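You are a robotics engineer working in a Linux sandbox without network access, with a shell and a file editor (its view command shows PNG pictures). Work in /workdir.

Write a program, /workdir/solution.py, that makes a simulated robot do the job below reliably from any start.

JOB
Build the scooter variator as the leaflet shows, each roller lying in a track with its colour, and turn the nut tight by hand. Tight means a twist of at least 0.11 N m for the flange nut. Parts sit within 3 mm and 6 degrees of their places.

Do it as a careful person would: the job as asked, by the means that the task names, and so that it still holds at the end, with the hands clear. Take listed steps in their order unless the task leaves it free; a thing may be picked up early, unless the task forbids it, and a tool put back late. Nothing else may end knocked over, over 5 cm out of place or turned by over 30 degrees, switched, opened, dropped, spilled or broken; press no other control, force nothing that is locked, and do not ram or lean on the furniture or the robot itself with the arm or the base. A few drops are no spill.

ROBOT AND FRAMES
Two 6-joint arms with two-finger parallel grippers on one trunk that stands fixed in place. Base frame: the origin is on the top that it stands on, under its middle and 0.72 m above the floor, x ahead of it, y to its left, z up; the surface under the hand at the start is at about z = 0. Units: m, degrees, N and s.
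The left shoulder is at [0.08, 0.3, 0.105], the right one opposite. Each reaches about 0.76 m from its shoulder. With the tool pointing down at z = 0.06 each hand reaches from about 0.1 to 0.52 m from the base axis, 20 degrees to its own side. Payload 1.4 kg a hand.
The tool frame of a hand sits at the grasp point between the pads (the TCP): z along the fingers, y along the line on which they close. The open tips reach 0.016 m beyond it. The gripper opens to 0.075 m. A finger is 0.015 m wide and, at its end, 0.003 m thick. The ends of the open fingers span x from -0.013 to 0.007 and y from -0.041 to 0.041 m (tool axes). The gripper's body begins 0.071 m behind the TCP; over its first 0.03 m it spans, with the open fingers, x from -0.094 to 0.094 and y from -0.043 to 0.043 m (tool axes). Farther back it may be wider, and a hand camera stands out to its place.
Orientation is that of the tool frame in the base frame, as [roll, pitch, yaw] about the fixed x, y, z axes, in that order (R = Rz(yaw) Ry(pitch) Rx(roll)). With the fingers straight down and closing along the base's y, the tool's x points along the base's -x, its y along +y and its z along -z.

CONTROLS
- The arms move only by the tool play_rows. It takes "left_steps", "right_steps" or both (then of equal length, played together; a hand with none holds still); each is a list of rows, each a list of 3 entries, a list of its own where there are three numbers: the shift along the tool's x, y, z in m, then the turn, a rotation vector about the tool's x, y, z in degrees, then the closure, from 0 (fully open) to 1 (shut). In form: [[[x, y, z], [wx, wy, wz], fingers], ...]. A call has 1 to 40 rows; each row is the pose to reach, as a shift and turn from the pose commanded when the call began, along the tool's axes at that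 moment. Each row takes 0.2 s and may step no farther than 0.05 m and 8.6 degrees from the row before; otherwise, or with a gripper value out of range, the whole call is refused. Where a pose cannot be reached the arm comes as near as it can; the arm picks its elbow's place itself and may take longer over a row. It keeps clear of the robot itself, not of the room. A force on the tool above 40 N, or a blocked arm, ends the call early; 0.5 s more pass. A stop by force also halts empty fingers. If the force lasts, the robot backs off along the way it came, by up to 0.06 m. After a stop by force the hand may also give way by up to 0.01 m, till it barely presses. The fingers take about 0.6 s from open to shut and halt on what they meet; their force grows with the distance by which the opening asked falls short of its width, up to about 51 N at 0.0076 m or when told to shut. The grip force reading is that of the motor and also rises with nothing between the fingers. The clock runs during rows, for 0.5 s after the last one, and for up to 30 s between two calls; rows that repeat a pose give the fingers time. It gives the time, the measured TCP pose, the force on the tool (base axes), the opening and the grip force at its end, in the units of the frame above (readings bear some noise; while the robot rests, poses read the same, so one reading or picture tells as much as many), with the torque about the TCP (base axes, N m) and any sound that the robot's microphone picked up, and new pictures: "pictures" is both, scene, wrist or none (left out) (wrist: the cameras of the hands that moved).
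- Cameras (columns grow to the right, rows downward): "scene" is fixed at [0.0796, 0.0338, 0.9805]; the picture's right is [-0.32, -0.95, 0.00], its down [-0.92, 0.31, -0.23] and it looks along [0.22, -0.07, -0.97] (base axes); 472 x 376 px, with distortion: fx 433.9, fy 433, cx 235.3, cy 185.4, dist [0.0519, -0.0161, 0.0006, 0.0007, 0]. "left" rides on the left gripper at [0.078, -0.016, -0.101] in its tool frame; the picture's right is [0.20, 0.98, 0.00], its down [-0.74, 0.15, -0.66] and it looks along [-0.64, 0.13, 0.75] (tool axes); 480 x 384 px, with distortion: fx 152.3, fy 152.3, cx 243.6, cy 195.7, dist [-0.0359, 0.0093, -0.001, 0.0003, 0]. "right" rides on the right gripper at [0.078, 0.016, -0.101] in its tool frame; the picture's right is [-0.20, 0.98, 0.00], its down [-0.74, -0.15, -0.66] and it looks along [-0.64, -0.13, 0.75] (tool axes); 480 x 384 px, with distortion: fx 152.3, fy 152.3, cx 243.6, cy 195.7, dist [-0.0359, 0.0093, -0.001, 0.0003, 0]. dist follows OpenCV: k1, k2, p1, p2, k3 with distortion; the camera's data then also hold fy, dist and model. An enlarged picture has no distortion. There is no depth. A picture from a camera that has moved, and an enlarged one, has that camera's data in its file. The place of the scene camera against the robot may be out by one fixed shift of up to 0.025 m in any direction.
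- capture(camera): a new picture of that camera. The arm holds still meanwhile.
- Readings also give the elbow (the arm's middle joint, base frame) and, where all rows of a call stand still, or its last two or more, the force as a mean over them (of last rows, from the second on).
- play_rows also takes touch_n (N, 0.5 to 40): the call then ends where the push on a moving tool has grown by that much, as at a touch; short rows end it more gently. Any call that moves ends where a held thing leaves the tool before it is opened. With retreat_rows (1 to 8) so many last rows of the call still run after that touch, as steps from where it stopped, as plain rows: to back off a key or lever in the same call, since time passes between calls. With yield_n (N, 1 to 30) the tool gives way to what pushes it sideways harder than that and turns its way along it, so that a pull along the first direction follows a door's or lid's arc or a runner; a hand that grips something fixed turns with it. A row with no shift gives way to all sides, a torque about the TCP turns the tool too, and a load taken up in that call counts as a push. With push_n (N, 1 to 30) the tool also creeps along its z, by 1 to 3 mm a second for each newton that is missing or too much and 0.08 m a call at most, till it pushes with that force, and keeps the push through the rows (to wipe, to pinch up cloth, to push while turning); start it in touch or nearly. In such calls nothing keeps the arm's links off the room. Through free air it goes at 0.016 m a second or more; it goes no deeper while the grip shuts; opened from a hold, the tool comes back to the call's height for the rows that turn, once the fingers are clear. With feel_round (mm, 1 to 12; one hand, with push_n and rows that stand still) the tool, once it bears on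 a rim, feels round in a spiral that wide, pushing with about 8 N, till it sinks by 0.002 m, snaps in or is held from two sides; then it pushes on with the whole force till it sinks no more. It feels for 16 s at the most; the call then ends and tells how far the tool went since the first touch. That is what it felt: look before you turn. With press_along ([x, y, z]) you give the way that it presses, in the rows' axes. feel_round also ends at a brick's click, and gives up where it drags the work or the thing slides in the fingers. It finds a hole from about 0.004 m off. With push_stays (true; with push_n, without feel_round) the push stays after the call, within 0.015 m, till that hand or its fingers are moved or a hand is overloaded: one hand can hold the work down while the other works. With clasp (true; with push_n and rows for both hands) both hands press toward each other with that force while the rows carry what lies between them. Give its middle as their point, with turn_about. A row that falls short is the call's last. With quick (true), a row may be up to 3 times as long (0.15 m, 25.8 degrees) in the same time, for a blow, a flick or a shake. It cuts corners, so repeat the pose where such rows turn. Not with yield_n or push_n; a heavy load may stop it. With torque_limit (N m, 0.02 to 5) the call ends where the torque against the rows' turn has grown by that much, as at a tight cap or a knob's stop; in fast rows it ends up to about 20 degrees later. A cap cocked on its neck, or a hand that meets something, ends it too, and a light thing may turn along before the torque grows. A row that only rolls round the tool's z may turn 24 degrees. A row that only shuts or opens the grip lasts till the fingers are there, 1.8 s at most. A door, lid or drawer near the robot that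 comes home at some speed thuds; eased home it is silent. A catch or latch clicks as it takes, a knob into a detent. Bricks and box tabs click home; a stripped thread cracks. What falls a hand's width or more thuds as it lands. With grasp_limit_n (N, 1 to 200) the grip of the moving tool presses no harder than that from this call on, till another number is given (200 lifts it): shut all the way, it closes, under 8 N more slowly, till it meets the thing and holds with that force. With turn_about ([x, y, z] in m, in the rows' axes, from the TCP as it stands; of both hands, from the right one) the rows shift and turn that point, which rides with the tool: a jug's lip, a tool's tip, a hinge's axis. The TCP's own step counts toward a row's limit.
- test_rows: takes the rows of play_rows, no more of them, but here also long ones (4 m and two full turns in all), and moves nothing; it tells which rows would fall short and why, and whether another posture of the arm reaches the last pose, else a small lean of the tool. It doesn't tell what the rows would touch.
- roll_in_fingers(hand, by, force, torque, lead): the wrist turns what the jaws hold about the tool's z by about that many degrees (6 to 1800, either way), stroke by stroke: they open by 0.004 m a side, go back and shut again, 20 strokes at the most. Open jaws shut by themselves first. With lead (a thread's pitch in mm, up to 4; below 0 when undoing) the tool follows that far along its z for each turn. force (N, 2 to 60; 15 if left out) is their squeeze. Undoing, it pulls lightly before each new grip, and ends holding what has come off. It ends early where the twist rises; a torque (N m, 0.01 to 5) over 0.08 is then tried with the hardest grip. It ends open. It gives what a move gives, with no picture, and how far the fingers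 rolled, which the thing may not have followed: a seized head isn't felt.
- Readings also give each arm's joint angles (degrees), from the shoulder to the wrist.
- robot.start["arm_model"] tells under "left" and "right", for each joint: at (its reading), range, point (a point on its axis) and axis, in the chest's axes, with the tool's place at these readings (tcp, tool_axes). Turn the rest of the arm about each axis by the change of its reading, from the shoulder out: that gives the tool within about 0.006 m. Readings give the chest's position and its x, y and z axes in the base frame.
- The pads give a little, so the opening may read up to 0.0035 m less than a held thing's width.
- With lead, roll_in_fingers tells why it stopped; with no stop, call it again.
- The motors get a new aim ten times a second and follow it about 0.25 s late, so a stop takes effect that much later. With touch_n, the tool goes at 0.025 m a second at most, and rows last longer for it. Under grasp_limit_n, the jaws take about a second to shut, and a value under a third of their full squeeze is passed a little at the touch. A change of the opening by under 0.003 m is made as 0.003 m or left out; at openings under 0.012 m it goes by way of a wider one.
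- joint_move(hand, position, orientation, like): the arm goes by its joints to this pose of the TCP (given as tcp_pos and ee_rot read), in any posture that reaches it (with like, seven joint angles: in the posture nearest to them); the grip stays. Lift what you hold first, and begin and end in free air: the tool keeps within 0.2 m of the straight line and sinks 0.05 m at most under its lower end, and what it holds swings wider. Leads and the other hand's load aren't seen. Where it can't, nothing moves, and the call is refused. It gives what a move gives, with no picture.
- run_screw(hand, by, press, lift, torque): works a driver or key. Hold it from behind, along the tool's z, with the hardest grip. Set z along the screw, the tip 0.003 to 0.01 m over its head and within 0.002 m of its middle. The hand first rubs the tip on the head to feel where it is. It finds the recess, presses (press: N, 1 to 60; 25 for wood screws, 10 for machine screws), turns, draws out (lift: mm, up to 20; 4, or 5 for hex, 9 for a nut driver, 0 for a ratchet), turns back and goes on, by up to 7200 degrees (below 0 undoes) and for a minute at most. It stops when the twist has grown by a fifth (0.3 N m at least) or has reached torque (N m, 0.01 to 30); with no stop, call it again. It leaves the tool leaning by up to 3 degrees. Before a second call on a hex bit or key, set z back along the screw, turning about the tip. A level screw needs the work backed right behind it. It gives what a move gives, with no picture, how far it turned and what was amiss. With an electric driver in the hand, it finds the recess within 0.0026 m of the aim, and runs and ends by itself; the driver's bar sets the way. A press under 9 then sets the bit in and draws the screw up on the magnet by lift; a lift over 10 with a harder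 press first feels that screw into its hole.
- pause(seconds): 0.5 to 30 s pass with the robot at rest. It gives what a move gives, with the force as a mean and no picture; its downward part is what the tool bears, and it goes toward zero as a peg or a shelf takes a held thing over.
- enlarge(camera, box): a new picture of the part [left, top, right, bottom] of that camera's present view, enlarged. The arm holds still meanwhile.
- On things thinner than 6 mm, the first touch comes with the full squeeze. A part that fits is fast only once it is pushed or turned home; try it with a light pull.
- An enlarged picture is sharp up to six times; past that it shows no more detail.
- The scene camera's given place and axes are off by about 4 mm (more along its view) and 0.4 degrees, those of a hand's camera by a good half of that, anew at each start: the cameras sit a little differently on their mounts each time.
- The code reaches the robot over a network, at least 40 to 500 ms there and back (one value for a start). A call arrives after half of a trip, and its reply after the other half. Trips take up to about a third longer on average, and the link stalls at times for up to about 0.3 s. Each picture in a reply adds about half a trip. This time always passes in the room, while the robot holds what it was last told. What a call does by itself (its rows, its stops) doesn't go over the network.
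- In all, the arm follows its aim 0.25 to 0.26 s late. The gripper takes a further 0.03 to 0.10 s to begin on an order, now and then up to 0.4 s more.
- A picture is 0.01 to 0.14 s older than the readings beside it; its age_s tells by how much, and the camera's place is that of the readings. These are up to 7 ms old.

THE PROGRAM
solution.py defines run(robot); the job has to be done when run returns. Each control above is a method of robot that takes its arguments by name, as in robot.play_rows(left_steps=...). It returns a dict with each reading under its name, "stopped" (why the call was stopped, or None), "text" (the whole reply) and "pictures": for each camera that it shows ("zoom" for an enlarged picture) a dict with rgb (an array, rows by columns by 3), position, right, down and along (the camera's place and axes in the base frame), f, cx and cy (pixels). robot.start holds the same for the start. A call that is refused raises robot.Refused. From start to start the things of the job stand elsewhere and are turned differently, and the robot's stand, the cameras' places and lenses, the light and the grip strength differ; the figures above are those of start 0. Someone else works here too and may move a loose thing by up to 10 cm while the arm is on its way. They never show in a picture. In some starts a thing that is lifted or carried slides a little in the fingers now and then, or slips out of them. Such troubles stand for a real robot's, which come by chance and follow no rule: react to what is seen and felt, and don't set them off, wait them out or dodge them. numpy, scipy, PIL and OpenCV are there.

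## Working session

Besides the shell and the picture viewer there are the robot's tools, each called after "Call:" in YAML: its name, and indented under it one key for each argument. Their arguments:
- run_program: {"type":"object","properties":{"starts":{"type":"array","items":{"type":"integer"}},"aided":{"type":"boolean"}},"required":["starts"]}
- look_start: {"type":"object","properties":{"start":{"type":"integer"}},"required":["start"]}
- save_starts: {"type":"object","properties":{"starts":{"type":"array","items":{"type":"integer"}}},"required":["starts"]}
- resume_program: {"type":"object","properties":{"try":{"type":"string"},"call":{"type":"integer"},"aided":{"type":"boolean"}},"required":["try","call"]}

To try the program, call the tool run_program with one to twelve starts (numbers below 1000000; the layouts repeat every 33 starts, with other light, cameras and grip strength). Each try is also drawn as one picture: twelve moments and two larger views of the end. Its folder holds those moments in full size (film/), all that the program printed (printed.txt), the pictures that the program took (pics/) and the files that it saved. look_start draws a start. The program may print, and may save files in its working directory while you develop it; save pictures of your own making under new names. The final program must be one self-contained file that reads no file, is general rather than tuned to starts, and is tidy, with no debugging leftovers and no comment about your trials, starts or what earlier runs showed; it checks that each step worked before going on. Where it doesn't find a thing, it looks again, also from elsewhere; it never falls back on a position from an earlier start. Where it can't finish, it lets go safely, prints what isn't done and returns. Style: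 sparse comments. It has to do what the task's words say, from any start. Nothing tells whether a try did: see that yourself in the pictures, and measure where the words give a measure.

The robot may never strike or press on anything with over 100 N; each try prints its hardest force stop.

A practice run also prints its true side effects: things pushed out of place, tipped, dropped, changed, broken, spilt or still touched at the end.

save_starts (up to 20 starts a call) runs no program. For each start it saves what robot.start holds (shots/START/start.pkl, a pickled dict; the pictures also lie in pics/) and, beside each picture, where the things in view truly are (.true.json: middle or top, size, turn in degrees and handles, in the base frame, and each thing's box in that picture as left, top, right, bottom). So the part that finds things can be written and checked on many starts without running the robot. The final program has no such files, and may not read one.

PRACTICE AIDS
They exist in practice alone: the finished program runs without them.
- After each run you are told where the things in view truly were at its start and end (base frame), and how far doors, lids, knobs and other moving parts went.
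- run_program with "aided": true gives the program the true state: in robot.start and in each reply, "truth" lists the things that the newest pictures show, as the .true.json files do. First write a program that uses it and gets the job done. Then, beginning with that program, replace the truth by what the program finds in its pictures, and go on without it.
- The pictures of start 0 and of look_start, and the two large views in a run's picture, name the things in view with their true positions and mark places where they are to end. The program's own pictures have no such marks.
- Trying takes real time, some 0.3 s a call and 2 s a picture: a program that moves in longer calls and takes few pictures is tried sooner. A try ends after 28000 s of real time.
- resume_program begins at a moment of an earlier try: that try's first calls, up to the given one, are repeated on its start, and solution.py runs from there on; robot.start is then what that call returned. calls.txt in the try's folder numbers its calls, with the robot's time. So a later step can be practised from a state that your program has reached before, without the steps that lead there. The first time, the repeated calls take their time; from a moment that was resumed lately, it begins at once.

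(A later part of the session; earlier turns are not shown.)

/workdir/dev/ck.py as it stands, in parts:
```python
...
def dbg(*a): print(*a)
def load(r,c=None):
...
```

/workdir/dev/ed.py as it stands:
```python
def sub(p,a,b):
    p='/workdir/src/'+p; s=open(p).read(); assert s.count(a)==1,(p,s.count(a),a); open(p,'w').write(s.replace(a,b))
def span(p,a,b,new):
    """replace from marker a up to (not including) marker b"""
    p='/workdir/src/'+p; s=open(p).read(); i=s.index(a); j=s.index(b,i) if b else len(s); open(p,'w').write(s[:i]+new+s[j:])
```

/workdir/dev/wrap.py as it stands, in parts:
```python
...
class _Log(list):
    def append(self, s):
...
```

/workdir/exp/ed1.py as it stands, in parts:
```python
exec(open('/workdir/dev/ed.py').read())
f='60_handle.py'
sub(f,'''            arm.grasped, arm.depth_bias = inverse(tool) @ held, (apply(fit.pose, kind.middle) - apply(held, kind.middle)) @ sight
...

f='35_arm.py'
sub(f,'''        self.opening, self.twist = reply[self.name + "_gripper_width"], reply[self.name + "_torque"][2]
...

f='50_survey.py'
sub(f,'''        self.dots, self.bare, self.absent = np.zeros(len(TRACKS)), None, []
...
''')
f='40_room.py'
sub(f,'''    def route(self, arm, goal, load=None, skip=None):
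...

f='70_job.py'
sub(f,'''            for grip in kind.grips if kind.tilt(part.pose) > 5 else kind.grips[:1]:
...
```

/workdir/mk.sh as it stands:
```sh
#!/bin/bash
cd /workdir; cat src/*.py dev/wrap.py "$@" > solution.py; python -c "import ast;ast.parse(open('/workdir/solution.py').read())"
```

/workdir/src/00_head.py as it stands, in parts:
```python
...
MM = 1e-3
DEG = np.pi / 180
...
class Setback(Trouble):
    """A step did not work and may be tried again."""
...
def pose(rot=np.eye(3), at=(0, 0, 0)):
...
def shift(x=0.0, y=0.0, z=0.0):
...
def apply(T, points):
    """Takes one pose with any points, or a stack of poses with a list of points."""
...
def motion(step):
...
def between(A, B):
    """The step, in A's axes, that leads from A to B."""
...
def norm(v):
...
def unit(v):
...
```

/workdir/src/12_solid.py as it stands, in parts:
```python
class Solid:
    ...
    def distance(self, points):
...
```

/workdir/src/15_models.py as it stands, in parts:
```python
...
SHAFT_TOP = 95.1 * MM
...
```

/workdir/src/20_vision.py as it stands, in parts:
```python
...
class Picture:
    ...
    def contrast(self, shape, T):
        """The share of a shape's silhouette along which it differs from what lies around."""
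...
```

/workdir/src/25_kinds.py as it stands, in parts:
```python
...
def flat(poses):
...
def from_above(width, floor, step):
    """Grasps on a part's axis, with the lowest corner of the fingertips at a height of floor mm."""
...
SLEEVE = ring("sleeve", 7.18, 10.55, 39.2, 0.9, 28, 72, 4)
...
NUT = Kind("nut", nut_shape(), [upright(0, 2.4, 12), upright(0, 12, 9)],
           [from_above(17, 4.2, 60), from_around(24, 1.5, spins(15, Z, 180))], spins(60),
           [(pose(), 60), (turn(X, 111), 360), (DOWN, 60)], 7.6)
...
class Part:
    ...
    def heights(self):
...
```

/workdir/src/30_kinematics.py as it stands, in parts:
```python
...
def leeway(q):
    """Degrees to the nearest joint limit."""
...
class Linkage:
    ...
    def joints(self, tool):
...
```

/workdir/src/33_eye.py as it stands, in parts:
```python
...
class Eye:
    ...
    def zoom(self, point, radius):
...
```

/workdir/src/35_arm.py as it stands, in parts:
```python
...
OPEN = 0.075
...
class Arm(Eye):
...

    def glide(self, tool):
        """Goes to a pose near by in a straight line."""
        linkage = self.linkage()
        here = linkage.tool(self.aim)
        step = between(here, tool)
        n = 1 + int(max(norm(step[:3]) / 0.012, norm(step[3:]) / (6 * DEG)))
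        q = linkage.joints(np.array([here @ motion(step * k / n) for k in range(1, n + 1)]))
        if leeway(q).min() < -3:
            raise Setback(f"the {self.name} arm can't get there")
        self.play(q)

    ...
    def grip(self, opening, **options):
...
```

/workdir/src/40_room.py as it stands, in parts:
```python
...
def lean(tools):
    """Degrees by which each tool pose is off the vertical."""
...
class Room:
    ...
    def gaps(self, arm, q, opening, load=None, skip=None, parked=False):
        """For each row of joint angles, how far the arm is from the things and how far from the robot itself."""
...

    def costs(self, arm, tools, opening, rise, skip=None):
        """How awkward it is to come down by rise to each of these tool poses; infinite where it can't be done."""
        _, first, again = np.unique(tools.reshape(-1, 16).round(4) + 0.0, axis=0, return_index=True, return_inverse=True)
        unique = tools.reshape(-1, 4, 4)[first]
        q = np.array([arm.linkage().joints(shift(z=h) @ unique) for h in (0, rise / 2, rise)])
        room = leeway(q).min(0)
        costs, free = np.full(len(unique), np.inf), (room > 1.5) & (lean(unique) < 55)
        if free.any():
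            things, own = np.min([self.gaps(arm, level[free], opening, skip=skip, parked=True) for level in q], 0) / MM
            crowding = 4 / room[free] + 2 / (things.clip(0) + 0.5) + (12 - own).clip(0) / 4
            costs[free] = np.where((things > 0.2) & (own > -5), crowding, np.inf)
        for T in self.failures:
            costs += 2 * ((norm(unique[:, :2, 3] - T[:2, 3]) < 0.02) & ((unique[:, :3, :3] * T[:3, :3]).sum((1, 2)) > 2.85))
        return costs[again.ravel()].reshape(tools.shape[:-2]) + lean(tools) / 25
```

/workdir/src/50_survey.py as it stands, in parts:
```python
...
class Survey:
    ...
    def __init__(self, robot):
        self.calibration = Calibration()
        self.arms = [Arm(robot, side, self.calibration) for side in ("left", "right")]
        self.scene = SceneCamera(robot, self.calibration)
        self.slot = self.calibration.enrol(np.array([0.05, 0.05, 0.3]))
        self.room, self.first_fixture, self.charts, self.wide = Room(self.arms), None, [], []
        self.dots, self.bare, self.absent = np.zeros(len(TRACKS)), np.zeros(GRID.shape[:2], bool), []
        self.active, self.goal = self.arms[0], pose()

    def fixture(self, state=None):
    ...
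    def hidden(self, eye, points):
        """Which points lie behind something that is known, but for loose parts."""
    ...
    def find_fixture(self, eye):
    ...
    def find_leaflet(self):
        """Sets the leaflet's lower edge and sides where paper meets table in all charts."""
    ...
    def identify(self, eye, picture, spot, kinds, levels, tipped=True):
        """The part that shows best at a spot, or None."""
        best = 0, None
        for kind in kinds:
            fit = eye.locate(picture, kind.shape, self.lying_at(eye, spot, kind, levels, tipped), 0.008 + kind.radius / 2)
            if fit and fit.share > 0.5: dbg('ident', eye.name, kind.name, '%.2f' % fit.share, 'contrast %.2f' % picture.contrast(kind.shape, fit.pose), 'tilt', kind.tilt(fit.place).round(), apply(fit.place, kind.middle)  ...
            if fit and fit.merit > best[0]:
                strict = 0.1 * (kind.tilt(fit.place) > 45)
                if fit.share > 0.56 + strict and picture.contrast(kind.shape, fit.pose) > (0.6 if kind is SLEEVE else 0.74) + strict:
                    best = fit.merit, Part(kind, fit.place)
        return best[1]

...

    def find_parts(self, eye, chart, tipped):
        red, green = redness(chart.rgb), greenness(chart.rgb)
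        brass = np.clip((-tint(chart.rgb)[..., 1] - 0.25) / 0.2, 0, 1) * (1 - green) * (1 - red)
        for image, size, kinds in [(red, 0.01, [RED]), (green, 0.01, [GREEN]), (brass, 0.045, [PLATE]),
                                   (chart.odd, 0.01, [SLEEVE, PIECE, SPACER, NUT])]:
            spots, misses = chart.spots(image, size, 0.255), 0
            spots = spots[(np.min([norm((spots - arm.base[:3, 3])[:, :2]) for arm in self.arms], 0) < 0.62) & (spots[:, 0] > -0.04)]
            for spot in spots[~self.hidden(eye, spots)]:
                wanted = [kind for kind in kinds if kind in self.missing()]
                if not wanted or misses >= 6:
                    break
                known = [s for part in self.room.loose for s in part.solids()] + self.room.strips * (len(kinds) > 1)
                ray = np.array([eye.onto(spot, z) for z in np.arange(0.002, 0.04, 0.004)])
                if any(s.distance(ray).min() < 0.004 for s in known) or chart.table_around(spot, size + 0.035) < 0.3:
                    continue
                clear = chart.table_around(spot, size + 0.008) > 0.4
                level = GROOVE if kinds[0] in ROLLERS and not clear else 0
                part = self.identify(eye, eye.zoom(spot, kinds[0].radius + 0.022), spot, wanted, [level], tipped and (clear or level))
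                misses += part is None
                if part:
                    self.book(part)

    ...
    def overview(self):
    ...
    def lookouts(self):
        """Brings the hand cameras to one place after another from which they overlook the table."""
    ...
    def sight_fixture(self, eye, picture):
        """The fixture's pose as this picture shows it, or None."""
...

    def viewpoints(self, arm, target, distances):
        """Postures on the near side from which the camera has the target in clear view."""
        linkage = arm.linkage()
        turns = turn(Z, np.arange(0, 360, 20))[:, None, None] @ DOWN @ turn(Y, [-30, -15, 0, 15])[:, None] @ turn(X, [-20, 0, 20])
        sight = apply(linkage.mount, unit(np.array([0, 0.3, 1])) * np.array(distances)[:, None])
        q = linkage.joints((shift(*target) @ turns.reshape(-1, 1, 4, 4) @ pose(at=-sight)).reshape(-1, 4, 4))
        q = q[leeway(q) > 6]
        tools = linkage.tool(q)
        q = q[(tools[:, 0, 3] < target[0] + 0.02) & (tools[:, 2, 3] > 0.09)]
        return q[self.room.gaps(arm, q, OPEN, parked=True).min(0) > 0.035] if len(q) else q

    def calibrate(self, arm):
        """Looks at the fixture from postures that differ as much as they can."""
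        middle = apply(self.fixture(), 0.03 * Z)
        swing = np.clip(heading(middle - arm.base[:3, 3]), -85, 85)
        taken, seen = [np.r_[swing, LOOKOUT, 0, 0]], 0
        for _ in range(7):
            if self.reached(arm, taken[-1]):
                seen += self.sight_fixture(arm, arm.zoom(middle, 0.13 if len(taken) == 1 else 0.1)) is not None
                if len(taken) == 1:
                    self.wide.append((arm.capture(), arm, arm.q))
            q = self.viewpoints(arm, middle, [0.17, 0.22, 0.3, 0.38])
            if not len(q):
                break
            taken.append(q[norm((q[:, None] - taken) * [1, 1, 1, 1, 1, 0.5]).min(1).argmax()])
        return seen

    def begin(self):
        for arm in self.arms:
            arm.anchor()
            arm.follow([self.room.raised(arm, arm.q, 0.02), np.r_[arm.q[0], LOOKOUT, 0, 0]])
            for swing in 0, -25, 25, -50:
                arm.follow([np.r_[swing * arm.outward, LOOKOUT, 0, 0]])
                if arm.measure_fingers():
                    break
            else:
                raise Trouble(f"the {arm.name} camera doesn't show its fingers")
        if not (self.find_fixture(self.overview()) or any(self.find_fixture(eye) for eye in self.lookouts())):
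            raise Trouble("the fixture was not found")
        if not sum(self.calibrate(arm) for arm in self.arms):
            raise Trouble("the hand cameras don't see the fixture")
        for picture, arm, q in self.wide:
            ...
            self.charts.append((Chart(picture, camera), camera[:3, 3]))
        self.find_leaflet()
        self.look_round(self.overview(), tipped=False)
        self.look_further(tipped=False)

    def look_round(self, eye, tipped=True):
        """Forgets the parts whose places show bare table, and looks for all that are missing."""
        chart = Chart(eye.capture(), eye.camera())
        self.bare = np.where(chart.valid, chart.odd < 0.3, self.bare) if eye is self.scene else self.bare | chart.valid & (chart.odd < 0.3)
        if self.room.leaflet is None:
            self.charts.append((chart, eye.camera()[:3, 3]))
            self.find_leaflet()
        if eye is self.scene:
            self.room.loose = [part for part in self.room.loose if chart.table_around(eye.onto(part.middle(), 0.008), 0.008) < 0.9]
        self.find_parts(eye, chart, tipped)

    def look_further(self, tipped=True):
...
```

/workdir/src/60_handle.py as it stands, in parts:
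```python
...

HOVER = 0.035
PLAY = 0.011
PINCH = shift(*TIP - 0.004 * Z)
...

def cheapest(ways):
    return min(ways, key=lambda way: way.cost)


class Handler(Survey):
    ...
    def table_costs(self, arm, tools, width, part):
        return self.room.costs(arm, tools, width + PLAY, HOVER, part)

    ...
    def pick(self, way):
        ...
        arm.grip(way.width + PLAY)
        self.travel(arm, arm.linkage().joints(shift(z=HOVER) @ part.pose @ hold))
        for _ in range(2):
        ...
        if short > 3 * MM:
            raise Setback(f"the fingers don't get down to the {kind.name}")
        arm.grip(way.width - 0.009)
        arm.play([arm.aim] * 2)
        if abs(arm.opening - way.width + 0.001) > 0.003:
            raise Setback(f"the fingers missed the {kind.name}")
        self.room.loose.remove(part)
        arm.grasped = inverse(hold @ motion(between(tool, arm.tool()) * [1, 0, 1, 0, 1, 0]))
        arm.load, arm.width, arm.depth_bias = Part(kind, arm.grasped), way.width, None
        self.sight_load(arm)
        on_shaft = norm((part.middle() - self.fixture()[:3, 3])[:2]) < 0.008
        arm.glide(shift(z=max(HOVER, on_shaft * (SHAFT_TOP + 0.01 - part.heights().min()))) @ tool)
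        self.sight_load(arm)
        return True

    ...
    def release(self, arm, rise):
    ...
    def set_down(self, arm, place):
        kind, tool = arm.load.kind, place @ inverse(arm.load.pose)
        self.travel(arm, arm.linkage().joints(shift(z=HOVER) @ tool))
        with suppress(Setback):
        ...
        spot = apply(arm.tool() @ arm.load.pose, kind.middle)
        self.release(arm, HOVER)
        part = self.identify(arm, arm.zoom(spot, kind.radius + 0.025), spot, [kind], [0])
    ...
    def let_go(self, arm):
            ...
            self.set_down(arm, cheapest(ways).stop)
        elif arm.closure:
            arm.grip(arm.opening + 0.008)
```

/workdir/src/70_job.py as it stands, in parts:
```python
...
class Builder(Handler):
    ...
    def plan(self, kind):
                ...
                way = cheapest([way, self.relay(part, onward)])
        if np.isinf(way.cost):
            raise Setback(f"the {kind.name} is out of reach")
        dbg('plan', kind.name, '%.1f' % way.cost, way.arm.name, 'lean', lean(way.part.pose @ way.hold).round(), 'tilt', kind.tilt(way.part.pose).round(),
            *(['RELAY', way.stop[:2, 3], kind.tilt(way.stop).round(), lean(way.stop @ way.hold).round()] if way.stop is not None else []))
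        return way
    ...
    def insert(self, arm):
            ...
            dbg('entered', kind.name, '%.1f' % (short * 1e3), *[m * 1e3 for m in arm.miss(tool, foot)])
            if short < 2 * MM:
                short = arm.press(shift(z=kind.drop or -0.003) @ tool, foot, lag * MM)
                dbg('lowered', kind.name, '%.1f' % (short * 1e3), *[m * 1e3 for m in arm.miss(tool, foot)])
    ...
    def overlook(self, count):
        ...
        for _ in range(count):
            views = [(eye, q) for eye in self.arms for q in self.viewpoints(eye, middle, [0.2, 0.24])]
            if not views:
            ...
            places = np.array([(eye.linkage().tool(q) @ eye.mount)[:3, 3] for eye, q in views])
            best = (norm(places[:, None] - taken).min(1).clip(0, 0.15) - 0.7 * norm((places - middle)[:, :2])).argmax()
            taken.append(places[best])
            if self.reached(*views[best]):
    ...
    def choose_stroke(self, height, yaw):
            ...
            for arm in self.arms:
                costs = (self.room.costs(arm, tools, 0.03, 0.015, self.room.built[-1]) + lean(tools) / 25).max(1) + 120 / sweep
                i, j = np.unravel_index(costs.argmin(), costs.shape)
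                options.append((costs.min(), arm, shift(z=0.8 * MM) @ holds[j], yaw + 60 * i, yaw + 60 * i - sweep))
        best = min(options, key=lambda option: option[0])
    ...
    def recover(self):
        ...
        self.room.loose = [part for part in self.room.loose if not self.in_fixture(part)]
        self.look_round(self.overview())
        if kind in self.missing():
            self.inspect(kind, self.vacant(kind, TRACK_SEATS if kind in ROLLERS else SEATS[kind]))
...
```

View /workdir/view/z.png

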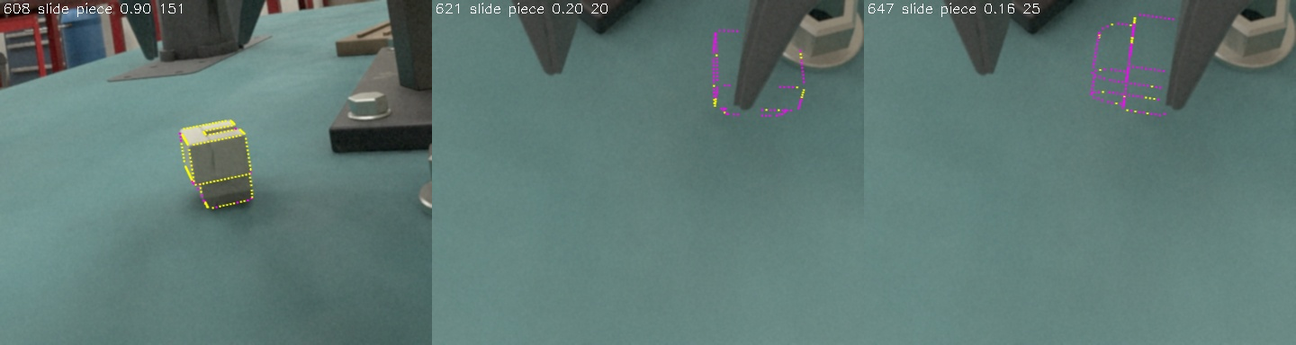

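```bash
cd /workdir && rm -rf old/src_028 && cp -r src old/src_028 && python - <<'E'
exec(open('dev/ed.py').read())
# scene camera
sub('50_survey.py','''        self.active, self.goal = self.arms[0], pose()
''','''        self.active, self.goal, self.scene_placed = self.arms[0], pose(), False
''')
sub('50_survey.py','''        if not (self.find_fixture(self.overview()) or any(self.find_fixture(eye) for eye in self.lookouts())):
''','''        self.scene_placed = self.find_fixture(self.overview())
        if not (self.scene_placed or any(self.find_fixture(eye) for eye in self.lookouts())):
''')
sub('50_survey.py','''        self.find_leaflet()
        self.look_round(self.overview(), tipped=False)
        self.look_further(tipped=False)
''','''        self.find_leaflet()
        self.scene_placed = self.scene_placed or any(self.place_scene() for _ in self.lookouts())
        self.look_over(tipped=False)
        self.look_further(tipped=False)

    def place_scene(self):
        """Learns where the scene camera is, unless the fixture is hidden from it."""
        middle = apply(self.fixture(), 0.03 * Z)
        return not self.hidden(self.scene, middle[None])[0] and self.sight_fixture(self.scene, self.scene.zoom(middle, 0.13)) is not None

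    def look_over(self, tipped=True):
        if self.scene_placed:
            self.look_round(self.overview(), tipped)
''')
sub('70_job.py','''        self.look_round(self.overview())
''','''        self.look_over()
''')
# acceptance
sub('50_survey.py','''                if fit.share > 0.56 + strict and picture.contrast(kind.shape, fit.pose) > (0.6 if kind is SLEEVE else 0.74) + strict:
''','''                contrast = picture.contrast(kind.shape, fit.pose) + max(0, fit.share - 0.8)
                if fit.share > 0.56 + strict and contrast > (0.6 if kind is SLEEVE else 0.74) + strict:
''')
# forgetting
sub('50_survey.py','''    def find_parts(self''','''    def forget(self, part):
        """Strikes a part and what lies close to it off the books, to be looked for anew."""
        self.absent.append(part)
        self.room.loose = [other for other in self.room.loose if norm(other.middle() - part.middle()) > 0.08]
        self.room.strips = [strip for strip in self.room.strips if strip.distance(part.middle()) > 0.06]

    def find_parts(self''')
sub('70_job.py','''        if np.isinf(way.cost):
            raise Setback(f"the {kind.name} is out of reach")''','''        if np.isinf(way.cost):
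            for part in parts:
                self.forget(part)
            raise Setback(f"the {kind.name} is out of reach")''')
# let_go
sub('60_handle.py','''        elif arm.closure:
            arm.grip(arm.opening + 0.008)''','''        elif OPEN * (1 - arm.closure) < arm.width:
            arm.grip(max(arm.opening, arm.width) + 0.006)''')
sub('60_handle.py','''        arm.grip(way.width - 0.009)
''','''        arm.width = way.width
        arm.grip(way.width - 0.009)
''')
sub('60_handle.py','''        arm.load, arm.width, arm.depth_bias = Part(kind, arm.grasped), way.width, None
''','''        arm.load, arm.depth_bias = Part(kind, arm.grasped), None
''')
sub('60_handle.py','''            raise Setback(f"the fingers missed the {kind.name}")''','''            dbg('opening', arm.opening)
            raise Setback(f"the fingers missed the {kind.name}")''')
# hover along the fingers
sub('60_handle.py','''HOVER = 0.035
''','''LIFT, BACK = 0.012, 0.025
''')
sub('60_handle.py','''def cheapest(ways):''','''def hover(tool):
    return shift(z=LIFT) @ tool @ shift(z=-BACK)


def cheapest(ways):''')
sub('60_handle.py','width + PLAY, HOVER, part)','width + PLAY, LIFT, BACK, part)')
sub('60_handle.py','joints(shift(z=HOVER) @ part.pose @ hold))','joints(hover(part.pose @ hold)))')
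sub('60_handle.py','''        arm.glide(shift(z=max(HOVER, on_shaft * (SHAFT_TOP + 0.01 - part.heights().min()))) @ tool)
''','''        tool = shift(z=on_shaft * max(0, SHAFT_TOP - part.heights().min())) @ tool
        arm.glide(shift(z=LIFT) @ tool, hover(tool))
''')
sub('60_handle.py','joints(shift(z=HOVER) @ tool))','joints(hover(tool)))')
sub('60_handle.py','self.release(arm, HOVER)','self.release(arm, LIFT + BACK)')
span('35_arm.py','    def glide(self','        if leeway(q).min() < -3','''    def glide(self, *tools):
        """Goes to poses near by in straight lines."""
        linkage = self.linkage()
        path = [linkage.tool(self.aim)]
        for tool in tools:
            step = between(path[-1], tool)
            n = 1 + int(max(norm(step[:3]) / 0.012, norm(step[3:]) / (6 * DEG)))
            path += [path[-1] @ motion(step * k / n) for k in range(1, n + 1)]
        q = linkage.joints(np.array(path[1:]))
''')
span('40_room.py','    def costs(self',None,'''    def costs(self, arm, tools, opening, rise, back=0.0, skip=None):
        """How awkward each tool pose is to come to, from rise above and back along the fingers; infinite if impossible."""
        _, first, again = np.unique(tools.reshape(-1, 16).round(4) + 0.0, axis=0, return_index=True, return_inverse=True)
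        unique = flat(tools)[first]
        q = arm.linkage().joints(np.array([unique, shift(z=rise / 2) @ unique, shift(z=rise) @ unique @ shift(z=-back)]))
        room = leeway(q).min(0)
        costs, free = np.full(len(unique), np.inf), (room > 0.6) & (lean(unique) < 55)
        if free.any():
            things, own = np.min([self.gaps(arm, level[free], opening, skip=skip, parked=True) for level in q], 0) / MM
            crowding = 4 / room[free] + 2 / (things.clip(-0.3) + 0.5) + (12 - own).clip(0) ** 2 / 24
            costs[free] = np.where((things > -0.3) & (own > -5), crowding, np.inf)
        for T in self.failures:
            likeness = (unique[:, :3, :3] * T[:3, :3]).sum((1, 2)) * (norm(unique[:, :2, 3] - T[:2, 3]) < 0.035)
            costs += 1.5 * (likeness > 2.85) + 3 * (likeness > 2.985)
        return costs[again.ravel()].reshape(tools.shape[:-2]) + lean(tools) / 25
''')
sub('70_job.py','0.03, 0.015, self.room.built[-1])','0.03, 0.015, skip=self.room.built[-1])')
# nut grasp
sub('25_kinds.py','from_above(17, 4.2, 60)','from_above(17, 5.4, 60)')
sub('70_job.py','arm, shift(z=0.8 * MM) @ holds[j], yaw','arm, holds[j], yaw')
# views
sub('50_survey.py','''    def viewpoints(self, arm, target, distances):
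        """Postures on the near side from which the camera has the target in clear view."""''','''    def viewpoints(self, arm, target, distances, down):
        """Postures on the near side from which the camera has the target that far down its picture."""''')
sub('50_survey.py','unit(np.array([0, 0.3, 1]))','unit(np.array([0, down, 1]))')
sub('50_survey.py','[0.17, 0.22, 0.3, 0.38])','[0.17, 0.22, 0.3, 0.38], 0.3)')
sub('70_job.py','[0.2, 0.24])','[0.2, 0.24], -0.45)')
sub('70_job.py','if short < 2 * MM:\n','if short < 4 * MM:\n')
E
grep -n HOVER src/*.py; ./mk.sh; export OMP_NUM_THREADS=1; cat > exp/ov.py <<'E'
exec(open('/workdir/dev/ck.py').read())
for r in '028_start22','028_start15','028_start10','028_start23','028_start19':
    B=load(r); m=apply(B.fixture(),.055*Z)
    for a in B.arms:
        q=B.viewpoints(a,m,[.2,.24],-.45)
        P=(a.linkage().tool(q)@a.mount)[:,:3,3]-m if len(q) else np.zeros((0,3))
        print(r,a.name,len(q),np.percentile(np.degrees(np.arccos(unit(P)[:,2])),[0,25,50,100]) if len(q) else '')
E
python exp/ov.py
```

```text
checkpoint 381
028_start22 left 85 [ 2.9  27.54 37.93 50.64]
028_start22 right 86 [ 3.24 28.04 37.07 51.37]
checkpoint 754
028_start15 left 105 [ 3.19 27.9  35.26 51.25]
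028_start15 right 107 [ 3.57 28.33 35.46 51.64]
checkpoint 768
028_start10 left 42 [15.29 34.95 46.55 51.95]
028_start10 right 106 [ 2.84 27.42 34.89 50.77]
checkpoint 881
028_start23 left 75 [ 3.95 28.68 39.3  51.85]
028_start23 right 132 [ 3.67 23.17 33.8  51.89]
checkpoint 925
028_start19 left 116 [ 4.57 27.74 35.42 52.43]
028_start19 right 71 [ 3.72 31.01 38.3  50.71]
```

```bash
cd /workdir && python - <<'E'
exec(open('dev/ed.py').read())
sub('70_job.py','''            best = (norm(places[:, None] - taken).min(1).clip(0, 0.15) - 0.7 * norm((places - middle)[:, :2])).argmax()
''','''            best = (norm(places[:, None] - taken).min(1).clip(0, 0.15) - np.abs(norm((places - middle)[:, :2]) - 0.1)).argmax()
''')
E
./mk.sh
```

```text
(no output)
```

Call:
run_program:
  starts: [15,22,28,20,21,24,25,26]

```text
start 15: the program ran to its end; ended at 1059 s after 874 calls; force stops 0; side effects: none; picture: runs/031_start15/film.png
truly, at the start (base frame, m): long steel sleeve middle [0.356, -0.087, 0.019], turned -125.0 degrees; red roller middle [0.13, 0.196, 0.019], turned 155.0 degrees; red roller middle [0.107, 0.146, 0.019], turned 155.0 degrees; red roller middle [0.084, 0.096, 0.019], turned 155.0 degrees; green roller middle [0.401, 0.226, 0.019], turned 160.0 degrees; green roller middle [0.382, 0.174, 0.019], turned 160.0 degrees; green roller middle [0.363, 0.122, 0.019], turned 160.0 degrees; notched ramp plate middle [0.328, -0.263, 0.006], turned -94.0 degrees; white slide piece middle [0.214, 0.116, 0.009], turned -156.0 degrees; white slide piece middle [0.306, -0.13, 0.009], turned 72.0 degrees; white slide piece middle [0.362, -0.04, 0.009], turned 15.0 degrees; short black spacer middle [0.177, -0.162, 0.004], turned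 -146.0 degrees; flange nut middle [0.114, -0.233, 0.006], turned -127.0 degrees; grooved roller strip middle [0.382, 0.174, 0.006], turned -110.0 degrees; leaflet middle [0.554, -0.097, 0.133], turned -91.0 degrees; belt spray can middle [0.625, 0.5, 0.095], turned -65.0 degrees
truly, at the end (base frame, m): long steel sleeve middle [0.245, 0.0, 0.043], turned -106.0 degrees; red roller middle [0.245, -0.024, 0.053], turned -90.0 degrees; red roller middle [0.223, 0.012, 0.053], turned 151.0 degrees; red roller middle [0.267, 0.012, 0.053], turned 30.0 degrees; green roller middle [0.245, 0.025, 0.053], turned -89.0 degrees; green roller middle [0.225, -0.012, 0.053], turned -150.0 degrees; green roller middle [0.265, -0.012, 0.053], turned -31.0 degrees; notched ramp plate middle [0.245, 0.0, 0.068], turned 149.0 degrees; white slide piece middle [0.266, 0.036, 0.067], turned 60.0 degrees; white slide piece middle [0.266, -0.036, 0.067], turned -61.0 degrees; white slide piece middle [0.203, 0.0, 0.067], turned 180.0 degrees; short black spacer middle [0.245, 0.0, 0.078], turned -28.0 degrees; flange nut middle [0.245, 0.0, 0.088], turned 149.0 degrees; grooved roller strip middle [0.106, 0.146, 0.006], turned -115.0 degrees; grooved roller strip middle [0.382, 0.174, 0.006], turned -110.0 degrees
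Setback: the sleeve is not where it was
The variator is built and its nut is tight.

start 22: the program ran to its end; ended at 1395 s after 923 calls; force stops 0; side effects: none; picture: runs/031_start22/film.png
truly, at the start (base frame, m): long steel sleeve middle [-0.002, -0.154, 0.019], turned -170.0 degrees; red roller middle [0.226, 0.248, 0.019], turned -174.0 degrees; red roller middle [0.231, 0.194, 0.019], turned -174.0 degrees; red roller middle [0.237, 0.139, 0.019], turned -174.0 degrees; green roller middle [0.336, 0.265, 0.019], turned 166.0 degrees; green roller middle [0.322, 0.212, 0.019], turned 166.0 degrees; green roller middle [0.308, 0.159, 0.019], turned 166.0 degrees; notched ramp plate middle [0.289, -0.313, 0.006], turned 153.0 degrees; white slide piece middle [0.357, -0.033, 0.009], turned -71.0 degrees; white slide piece middle [0.334, 0.025, 0.009], turned -102.0 degrees; white slide piece middle [0.14, -0.355, 0.009], turned 78.0 degrees; short black spacer middle [0.067, -0.101, 0.004], turned 2.0 degrees; flange nut middle [0.263, -0.121, 0.006], turned -158.0 degrees; grooved roller strip middle [0.322, 0.212, 0.006], turned -104.0 degrees; grooved roller strip middle [0.231, 0.194, 0.006], turned -84.0 degrees; belt spray can middle [0.575, 0.5, 0.095], turned -65.0 degrees
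truly, at the end (base frame, m): long steel sleeve middle [0.195, 0.0, 0.043], turned 175.0 degrees; red roller middle [0.195, -0.024, 0.053], turned -89.0 degrees; red roller middle [0.174, 0.012, 0.053], turned 150.0 degrees; red roller middle [0.216, 0.012, 0.053], turned 30.0 degrees; green roller middle [0.216, -0.012, 0.053], turned 151.0 degrees; green roller middle [0.195, 0.025, 0.053], turned -90.0 degrees; green roller middle [0.174, -0.012, 0.053], turned 30.0 degrees; notched ramp plate middle [0.195, 0.0, 0.068], turned 29.0 degrees; white slide piece middle [0.216, -0.037, 0.067], turned -60.0 degrees; white slide piece middle [0.153, 0.0, 0.067], turned 180.0 degrees; white slide piece middle [0.216, 0.036, 0.067], turned 60.0 degrees; short black spacer middle [0.195, 0.0, 0.078], turned 30.0 degrees; flange nut middle [0.195, 0.0, 0.088], turned -93.0 degrees; grooved roller strip middle [0.231, 0.194, 0.006], turned -84.0 degrees; grooved roller strip middle [0.322, 0.212, 0.006], turned -104.0 degrees
The variator is built and its nut is tight.

start 28: the program ran to its end; ended at 1211 s after 917 calls; force stops 0; side effects: none; picture: runs/031_start28/film.png
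truly, at the start (base frame, m): long steel sleeve middle [0.481, -0.023, 0.019], turned -19.0 degrees; red roller middle [0.23, 0.185, 0.019], turned 151.0 degrees; red roller middle [0.204, 0.137, 0.019], turned 151.0 degrees; red roller middle [0.177, 0.089, 0.019], turned 151.0 degrees; green roller middle [0.351, 0.208, 0.019], turned -156.0 degrees; green roller middle [0.373, 0.158, 0.019], turned -156.0 degrees; green roller middle [0.395, 0.108, 0.019], turned -156.0 degrees; notched ramp plate middle [0.404, -0.385, 0.006], turned -152.0 degrees; white slide piece middle [0.446, -0.184, 0.009], turned -154.0 degrees; white slide piece middle [0.43, -0.281, 0.009], turned -125.0 degrees; short black spacer middle [0.154, -0.261, 0.004], turned -9.0 degrees; flange nut middle [0.13, -0.207, 0.006], turned -156.0 degrees; grooved roller strip middle [0.373, 0.158, 0.006], turned -66.0 degrees; grooved roller strip middle [0.204, 0.137, 0.006], turned -119.0 degrees; belt spray can middle [0.675, 0.4, 0.095], turned -65.0 degrees; leaflet middle [0.622, -0.077, 0.133], turned -93.0 degrees
truly, at the end (base frame, m): red roller middle [0.315, -0.088, 0.053], turned 31.0 degrees; red roller middle [0.295, -0.125, 0.053], turned -91.0 degrees; red roller middle [0.273, -0.088, 0.053], turned 150.0 degrees; green roller middle [0.274, -0.112, 0.053], turned -150.0 degrees; green roller middle [0.295, -0.076, 0.053], turned -90.0 degrees; green roller middle [0.316, -0.112, 0.053], turned -30.0 degrees; notched ramp plate middle [0.295, -0.1, 0.068], turned -90.0 degrees; white slide piece middle [0.317, -0.063, 0.067], turned 60.0 degrees; white slide piece middle [0.253, -0.1, 0.067], turned 180.0 degrees; white slide piece middle [0.316, -0.136, 0.067], turned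 -61.0 degrees; short black spacer middle [0.295, -0.1, 0.078], turned 155.0 degrees; flange nut middle [0.295, -0.1, 0.088], turned 148.0 degrees; grooved roller strip middle [0.204, 0.137, 0.006], turned -119.0 degrees; grooved roller strip middle [0.373, 0.158, 0.006], turned -66.0 degrees
The variator is built and its nut is tight.

start 20: the program ran to its end; ended at 1144 s after 911 calls; force stops 0; side effects: none; picture: runs/031_start20/film.png
truly, at the start (base frame, m): long steel sleeve middle [0.195, -0.166, 0.019], turned -13.0 degrees; red roller middle [0.162, 0.212, 0.019], turned -174.0 degrees; red roller middle [0.168, 0.157, 0.019], turned -174.0 degrees; green roller middle [0.461, 0.227, 0.019], turned -170.0 degrees; green roller middle [0.47, 0.172, 0.019], turned -170.0 degrees; green roller middle [0.48, 0.118, 0.019], turned -170.0 degrees; notched ramp plate middle [0.288, -0.39, 0.006], turned 164.0 degrees; white slide piece middle [0.489, -0.095, 0.009], turned -118.0 degrees; white slide piece middle [0.334, -0.113, 0.009], turned -61.0 degrees; white slide piece middle [0.151, -0.015, 0.009], turned 133.0 degrees; short black spacer middle [0.328, -0.278, 0.004], turned -83.0 degrees; flange nut middle [0.248, -0.246, 0.006], turned -6.0 degrees; grooved roller strip middle [0.47, 0.172, 0.006], turned -80.0 degrees; grooved roller strip middle [0.162, 0.212, 0.006], turned -84.0 degrees; belt spray can middle [0.675, 0.5, 0.095], turned -65.0 degrees; leaflet middle [0.624, 0.0, 0.133], turned -90.0 degrees
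truly, at the end (base frame, m): long steel sleeve middle [0.295, 0.0, 0.043], turned 107.0 degrees; red roller middle [0.295, -0.025, 0.053], turned -90.0 degrees; red roller middle [0.274, 0.012, 0.053], turned 150.0 degrees; red roller middle [0.316, 0.013, 0.053], turned 29.0 degrees; green roller middle [0.274, -0.012, 0.053], turned -150.0 degrees; green roller middle [0.295, 0.024, 0.053], turned 91.0 degrees; green roller middle [0.316, -0.012, 0.053], turned 149.0 degrees; notched ramp plate middle [0.295, 0.0, 0.068], turned -91.0 degrees; white slide piece middle [0.317, 0.036, 0.067], turned 60.0 degrees; white slide piece middle [0.253, 0.0, 0.067], turned -180.0 degrees; white slide piece middle [0.316, -0.036, 0.067], turned -61.0 degrees; short black spacer middle [0.295, 0.0, 0.078], turned -25.0 degrees; flange nut middle [0.295, 0.0, 0.088], turned -91.0 degrees; grooved roller strip middle [0.162, 0.212, 0.006], turned -84.0 degrees
Setback: the fingers don't get down to the slide piece
The variator is built and its nut is tight.

start 21: the program ran to its end; ended at 1552 s after 927 calls; force stops 0; side effects: none; picture: runs/031_start21/film.png
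truly, at the start (base frame, m): long steel sleeve middle [0.423, 0.112, 0.019], turned 0.0 degrees; red roller middle [0.233, 0.301, 0.019], turned 165.0 degrees; red roller middle [0.219, 0.248, 0.019], turned 165.0 degrees; red roller middle [0.205, 0.194, 0.019], turned 165.0 degrees; green roller middle [0.396, 0.337, 0.019], turned -153.0 degrees; green roller middle [0.421, 0.288, 0.019], turned -153.0 degrees; green roller middle [0.446, 0.239, 0.019], turned -153.0 degrees; notched ramp plate middle [0.443, -0.104, 0.006], turned 3.0 degrees; white slide piece middle [0.205, 0.028, 0.009], turned 107.0 degrees; white slide piece middle [0.092, -0.147, 0.009], turned 84.0 degrees; short black spacer middle [0.48, 0.053, 0.004], turned 77.0 degrees; flange nut middle [0.313, -0.141, 0.006], turned 160.0 degrees; grooved roller strip middle [0.421, 0.288, 0.006], turned -63.0 degrees; grooved roller strip middle [0.219, 0.248, 0.006], turned -105.0 degrees; leaflet middle [0.625, 0.091, 0.133], turned -90.0 degrees; belt spray can middle [0.675, 0.55, 0.095], turned -65.0 degrees
truly, at the end (base frame, m): long steel sleeve middle [0.295, 0.05, 0.043], turned -150.0 degrees; red roller middle [0.274, 0.062, 0.053], turned 148.0 degrees; red roller middle [0.295, 0.025, 0.053], turned -90.0 degrees; red roller middle [0.315, 0.062, 0.053], turned -150.0 degrees; green roller middle [0.274, 0.038, 0.053], turned -150.0 degrees; green roller middle [0.295, 0.074, 0.053], turned 91.0 degrees; green roller middle [0.316, 0.038, 0.053], turned -30.0 degrees; notched ramp plate middle [0.295, 0.05, 0.068], turned 29.0 degrees; white slide piece middle [0.316, 0.086, 0.067], turned 59.0 degrees; white slide piece middle [0.316, 0.013, 0.067], turned -60.0 degrees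; white slide piece middle [0.253, 0.05, 0.067], turned 180.0 degrees; short black spacer middle [0.295, 0.05, 0.078], turned 62.0 degrees; flange nut middle [0.295, 0.05, 0.088], turned -29.0 degrees; grooved roller strip middle [0.219, 0.248, 0.006], turned -105.0 degrees; grooved roller strip middle [0.421, 0.288, 0.006], turned -63.0 degrees
Setback: the sleeve is not where it was
The variator is built and its nut is tight.

start 24: the program ran to its end; ended at 1058 s after 877 calls; force stops 0; side effects: none; picture: runs/031_start24/film.png
truly, at the start (base frame, m): long steel sleeve middle [0.401, 0.153, 0.019], turned 75.0 degrees; red roller middle [0.188, 0.337, 0.019], turned 180.0 degrees; red roller middle [0.188, 0.282, 0.019], turned 180.0 degrees; red roller middle [0.187, 0.227, 0.019], turned 180.0 degrees; green roller middle [0.353, 0.4, 0.019], turned 156.0 degrees; green roller middle [0.331, 0.349, 0.019], turned 156.0 degrees; green roller middle [0.308, 0.299, 0.019], turned 156.0 degrees; notched ramp plate middle [0.361, -0.221, 0.006], turned -162.0 degrees; white slide piece middle [0.407, -0.013, 0.009], turned 98.0 degrees; white slide piece middle [0.345, -0.029, 0.009], turned 106.0 degrees; white slide piece middle [0.15, -0.039, 0.009], turned -150.0 degrees; short black spacer middle [0.275, -0.053, 0.004], turned -8.0 degrees; flange nut middle [0.072, 0.043, 0.006], turned -117.0 degrees; grooved roller strip middle [0.33, 0.349, 0.006], turned -114.0 degrees; grooved roller strip middle [0.188, 0.282, 0.006], turned -90.0 degrees; leaflet middle [0.576, 0.131, 0.133], turned -89.0 degrees
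truly, at the end (base frame, m): long steel sleeve middle [0.245, 0.1, 0.043], turned 59.0 degrees; red roller middle [0.223, 0.112, 0.053], turned -30.0 degrees; red roller middle [0.266, 0.112, 0.053], turned 30.0 degrees; green roller middle [0.266, 0.088, 0.053], turned -30.0 degrees; green roller middle [0.245, 0.124, 0.053], turned 90.0 degrees; green roller middle [0.224, 0.088, 0.053], turned -150.0 degrees; notched ramp plate middle [0.245, 0.1, 0.068], turned -90.0 degrees; white slide piece middle [0.266, 0.064, 0.067], turned -60.0 degrees; white slide piece middle [0.203, 0.1, 0.067], turned 179.0 degrees; white slide piece middle [0.266, 0.136, 0.067], turned 60.0 degrees; short black spacer middle [0.245, 0.1, 0.078], turned -145.0 degrees; flange nut middle [0.245, 0.1, 0.088], turned -29.0 degrees; grooved roller strip middle [0.188, 0.282, 0.006], turned -90.0 degrees; grooved roller strip middle [0.33, 0.349, 0.006], turned -114.0 degrees
Setback: the spacer is not where it was
The variator is built and its nut is tight.

start 25: the program ran to its end; ended at 1365 s after 891 calls; force stops 0; side effects: none; picture: runs/031_start25/film.png
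truly, at the start (base frame, m): long steel sleeve middle [0.341, -0.223, 0.019], turned -172.0 degrees; red roller middle [0.216, 0.294, 0.019], turned 160.0 degrees; red roller middle [0.197, 0.242, 0.019], turned 160.0 degrees; red roller middle [0.179, 0.19, 0.019], turned 160.0 degrees; green roller middle [0.346, 0.202, 0.019], turned -143.0 degrees; green roller middle [0.379, 0.159, 0.019], turned -143.0 degrees; green roller middle [0.413, 0.115, 0.019], turned -143.0 degrees; notched ramp plate middle [0.448, -0.301, 0.006], turned -177.0 degrees; white slide piece middle [0.263, -0.332, 0.009], turned 141.0 degrees; white slide piece middle [0.386, 0.032, 0.009], turned 163.0 degrees; white slide piece middle [0.273, -0.133, 0.009], turned -176.0 degrees; short black spacer middle [0.437, -0.023, 0.004], turned -122.0 degrees; flange nut middle [0.28, -0.405, 0.006], turned 2.0 degrees; grooved roller strip middle [0.379, 0.158, 0.006], turned -53.0 degrees; grooved roller strip middle [0.197, 0.242, 0.006], turned -110.0 degrees; belt spray can middle [0.675, 0.5, 0.095], turned -65.0 degrees
truly, at the end (base frame, m): red roller middle [0.274, 0.012, 0.053], turned 150.0 degrees; red roller middle [0.295, -0.024, 0.053], turned -91.0 degrees; red roller middle [0.316, 0.012, 0.053], turned 31.0 degrees; green roller middle [0.295, 0.025, 0.053], turned -89.0 degrees; green roller middle [0.274, -0.012, 0.053], turned -150.0 degrees; green roller middle [0.316, -0.012, 0.053], turned -30.0 degrees; notched ramp plate middle [0.295, 0.0, 0.068], turned -91.0 degrees; white slide piece middle [0.253, 0.0, 0.067], turned 180.0 degrees; white slide piece middle [0.316, 0.036, 0.067], turned 60.0 degrees; white slide piece middle [0.316, -0.037, 0.067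], turned -60.0 degrees; short black spacer middle [0.295, 0.0, 0.078], turned -95.0 degrees; flange nut middle [0.295, 0.0, 0.088], turned 89.0 degrees; grooved roller strip middle [0.197, 0.242, 0.006], turned -110.0 degrees; grooved roller strip middle [0.379, 0.158, 0.006], turned -53.0 degrees
Setback: the nut is not where it was
The variator is built and its nut is tight.

start 26: the program ran to its end; ended at 1128 s after 944 calls; force stops 0; side effects: none; picture: runs/031_start26/film.png
truly, at the start (base frame, m): long steel sleeve middle [0.425, -0.065, 0.019], turned -77.0 degrees; red roller middle [0.227, 0.294, 0.019], turned -166.0 degrees; red roller middle [0.241, 0.241, 0.019], turned -166.0 degrees; red roller middle [0.255, 0.188, 0.019], turned -166.0 degrees; green roller middle [0.382, 0.316, 0.019], turned 175.0 degrees; green roller middle [0.377, 0.261, 0.019], turned 175.0 degrees; green roller middle [0.372, 0.206, 0.019], turned 175.0 degrees; notched ramp plate middle [0.414, -0.331, 0.006], turned 78.0 degrees; white slide piece middle [0.443, 0.105, 0.009], turned 13.0 degrees; white slide piece middle [0.419, -0.212, 0.009], turned -24.0 degrees; white slide piece middle [0.356, -0.228, 0.009], turned 57.0 degrees; short black spacer middle [0.451, 0.002, 0.004], turned -46.0 degrees; flange nut middle [0.176, -0.118, 0.006], turned -118.0 degrees; grooved roller strip middle [0.377, 0.261, 0.006], turned -95.0 degrees; grooved roller strip middle [0.241, 0.241, 0.006], turned -76.0 degrees; leaflet middle [0.592, 0.029, 0.133], turned -91.0 degrees
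truly, at the end (base frame, m): long steel sleeve middle [0.295, 0.0, 0.043], turned -62.0 degrees; red roller middle [0.295, -0.024, 0.053], turned -89.0 degrees; red roller middle [0.274, 0.013, 0.053], turned 151.0 degrees; red roller middle [0.317, 0.012, 0.053], turned 30.0 degrees; green roller middle [0.295, 0.024, 0.053], turned 89.0 degrees; green roller middle [0.274, -0.012, 0.053], turned -150.0 degrees; green roller middle [0.316, -0.013, 0.053], turned -30.0 degrees; notched ramp plate middle [0.295, 0.0, 0.068], turned 149.0 degrees; white slide piece middle [0.253, 0.0, 0.067], turned 179.0 degrees; white slide piece middle [0.316, 0.036, 0.067], turned 60.0 degrees; white slide piece middle [0.316, -0.037, 0.067], turned -60.0 degrees; short black spacer middle [0.295, 0.0, 0.078], turned -61.0 degrees; flange nut middle [0.295, 0.0, 0.088], turned 149.0 degrees; grooved roller strip middle [0.241, 0.241, 0.006], turned -76.0 degrees; grooved roller strip middle [0.377, 0.261, 0.006], turned -95.0 degrees
The variator is built and its nut is tight.
```

```bash
cd /workdir && for s in 15 20 21 24 25; do echo == $s; grep -v '^fit\|^CHECK\|^twist\|^stroke\|^seated' runs/031_start$s/log.txt | grep -B4 -A4 'SETBACK' | cut -c1-150; done; for s in 15 22 28 20 21 24 25 26; do grep -h 'SLID\|BLOCKED\|NOT HOME\|RELAY\|REFUSED\|^CALL' runs/031_start$s/log.txt | cut -c1-120 | sed "s/^/$s /"; done; ls view | head -50; ls notes* 2>/dev/null
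```

```text
== 15
ident left nut 0.82 contrast 0.98 tilt 0.0 [ 106.97 -227.49    6.  ]
dots [  9.37  -9.    11.95 -10.4    8.95  -9.25] []
plan sleeve 1.5 right lean 0.0 tilt 0.0
table sleeve
SETBACK the sleeve is not where it was call 96 tip [348.25 -85.75  66.13] fixture [238.74   1.6 ]
ident scene sleeve 0.84 contrast 0.69 tilt 0.0 [ 390.98 -156.93   19.6 ]
plan sleeve 1.5 right lean 0.0 tilt 0.0
table sleeve 0.88/92 0.88/78
   moved [ 1.13 -0.64  0.   -0.   -0.    0.03] contrast 0.60 tilt 0.0 [ 392.11 -157.57   19.6 ]
== 20
   moved [ 0.68 -0.47 -0.    0.    0.   -0.39] contrast 1.00 tilt 0.0 [ 330.27 -115.59    8.5 ]
table slide piece 0.89/79 0.89/67
   moved [ 0.08 -0.08  0.   -0.   -0.    0.39] contrast 1.00 tilt 0.0 [ 330.24 -115.7     8.5 ]
pick slide piece right short 3.6 [-0.05 -0.94 -3.56  0.89 -0.25  0.24]
SETBACK the fingers don't get down to the slide piece call 504 tip [ 331.21 -115.02   13.06] fixture [291.18  -1.72]
plan slide piece 1.9 right lean 0.0 tilt 0.0
table slide piece 0.88/75 0.88/63
   moved [-0.96  0.28  0.   -0.   -0.   -0.78] contrast 0.94 tilt 0.0 [ 330.01 -114.73    8.5 ]
table slide piece 0.84/68 0.88/63
== 21
ident left green roller 0.71 contrast 1.00 tilt 0.0 [436.72 244.3   19.15]
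dots [11.58 -9.   10.   -8.    7.28 -9.22] []
plan sleeve 1.5 left lean 0.0 tilt 0.0
table sleeve
SETBACK the sleeve is not where it was call 111 tip [414.68 113.6   65.82] fixture [290.97  53.38]
ident right sleeve 0.78 contrast 0.92 tilt 0.0 [438.62  42.32  19.6 ]
plan sleeve 1.8 left lean 0.0 tilt 0.0
table sleeve 0.80/75 0.80/64
   moved [ 6.08  6.79 -0.    0.   -0.   -0.03] contrast 0.71 tilt 0.0 [444.7   49.12  19.6 ]
== 24
entered slide piece 0.1 [-0.14 -0.35 -6.61] [ 0.65 -0.91 -7.5 ]
lowered slide piece 0.5 [ 0.71 -1.18  2.54] [ 0.44 -0.72 21.37]
plan spacer 2.0 left lean 0.0 tilt 0.0
table spacer
SETBACK the spacer is not where it was call 592 tip [272.64 -56.69  39.6 ] fixture [242.19  95.58]
ident scene spacer 0.89 contrast 1.00 tilt 0.0 [ 318.6  -102.85    4.  ]
plan spacer 2.2 left lean 0.0 tilt 0.0
table spacer 0.83/76 0.83/64
   moved [ 1.91  2.27 -0.    0.    0.   -0.01] contrast 1.00 tilt 0.0 [ 320.51 -100.59    4.  ]
== 25
entered spacer -0.1 [  0.55  -0.09 -15.89] [ -0.9   -0.15 -17.12]
lowered spacer 2.2 [-0.56 -0.17  0.8 ] [-0.35 -0.17 19.41]
plan nut 1.3 right lean 0.0 tilt 0.0
table nut
SETBACK the nut is not where it was call 663 tip [ 268.06 -410.75   43.94] fixture [290.06  -5.2 ]
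ident right nut 0.88 contrast 1.00 tilt 0.0 [ 241.96 -501.56    6.  ]
plan nut 1.3 right lean 0.0 tilt 0.0
table nut 0.88/88 0.88/74
   moved [ 1.66 -0.63  0.   -0.   -0.    0.22] contrast 1.00 tilt 0.0 [ 243.73 -501.41    6.  ]
15 CALL 862 play_rows stopped in row 3 (right hand): the torque grew by the amount asked; the commanded pose is now the mea
22 plan slide piece 8.4 right lean 40.0 tilt 0.0 RELAY [ 0.2  -0.35] 0.0 40.0
22 CALL 907 play_rows stopped in row 30 (left hand): the torque grew by the amount asked; the commanded pose is now the mea
28 BLOCKED slide piece 0
28 plan slide piece 3.5 right lean 10.0 tilt 0.0 RELAY [ 0.2  -0.35] 0.0 10.0
28 CALL 902 play_rows stopped in row 30 (right hand): the torque grew by the amount asked; the commanded pose is now the me
20 plan slide piece 4.1 right lean 10.0 tilt 0.0 RELAY [ 0.17 -0.08] 0.0 10.0
20 SLID slide piece [-3.79  0.28  4.05 -0.11 -3.57 -0.04]
20 CALL 897 play_rows stopped in row 30 (left hand): the torque grew by the amount asked; the commanded pose is now the mea
21 SLID green roller [-2.75  0.15  5.27 -0.02  0.99  0.02]
21 plan slide piece 3.0 right lean 0.0 tilt 0.0 RELAY [ 0.14 -0.05] 0.0 0.0
21 CALL 915 play_rows stopped in row 30 (left hand): the torque grew by the amount asked; the commanded pose is now the mea
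24 CALL 864 play_rows stopped in row 30 (left hand): the torque grew by the amount asked; the commanded pose is now the mea
25 CALL 877 play_rows stopped in row 30 (right hand): the torque grew by the amount asked; the commanded pose is now the me
26 plan slide piece 2.9 left lean 0.0 tilt 0.0 RELAY [0.35 0.13] 0.0 0.0
26 CALL 930 play_rows stopped in row 30 (left hand): the torque grew by the amount asked; the commanded pose is now the mea
m1.png
m2.png
m3.png
z.png
z1.png
```

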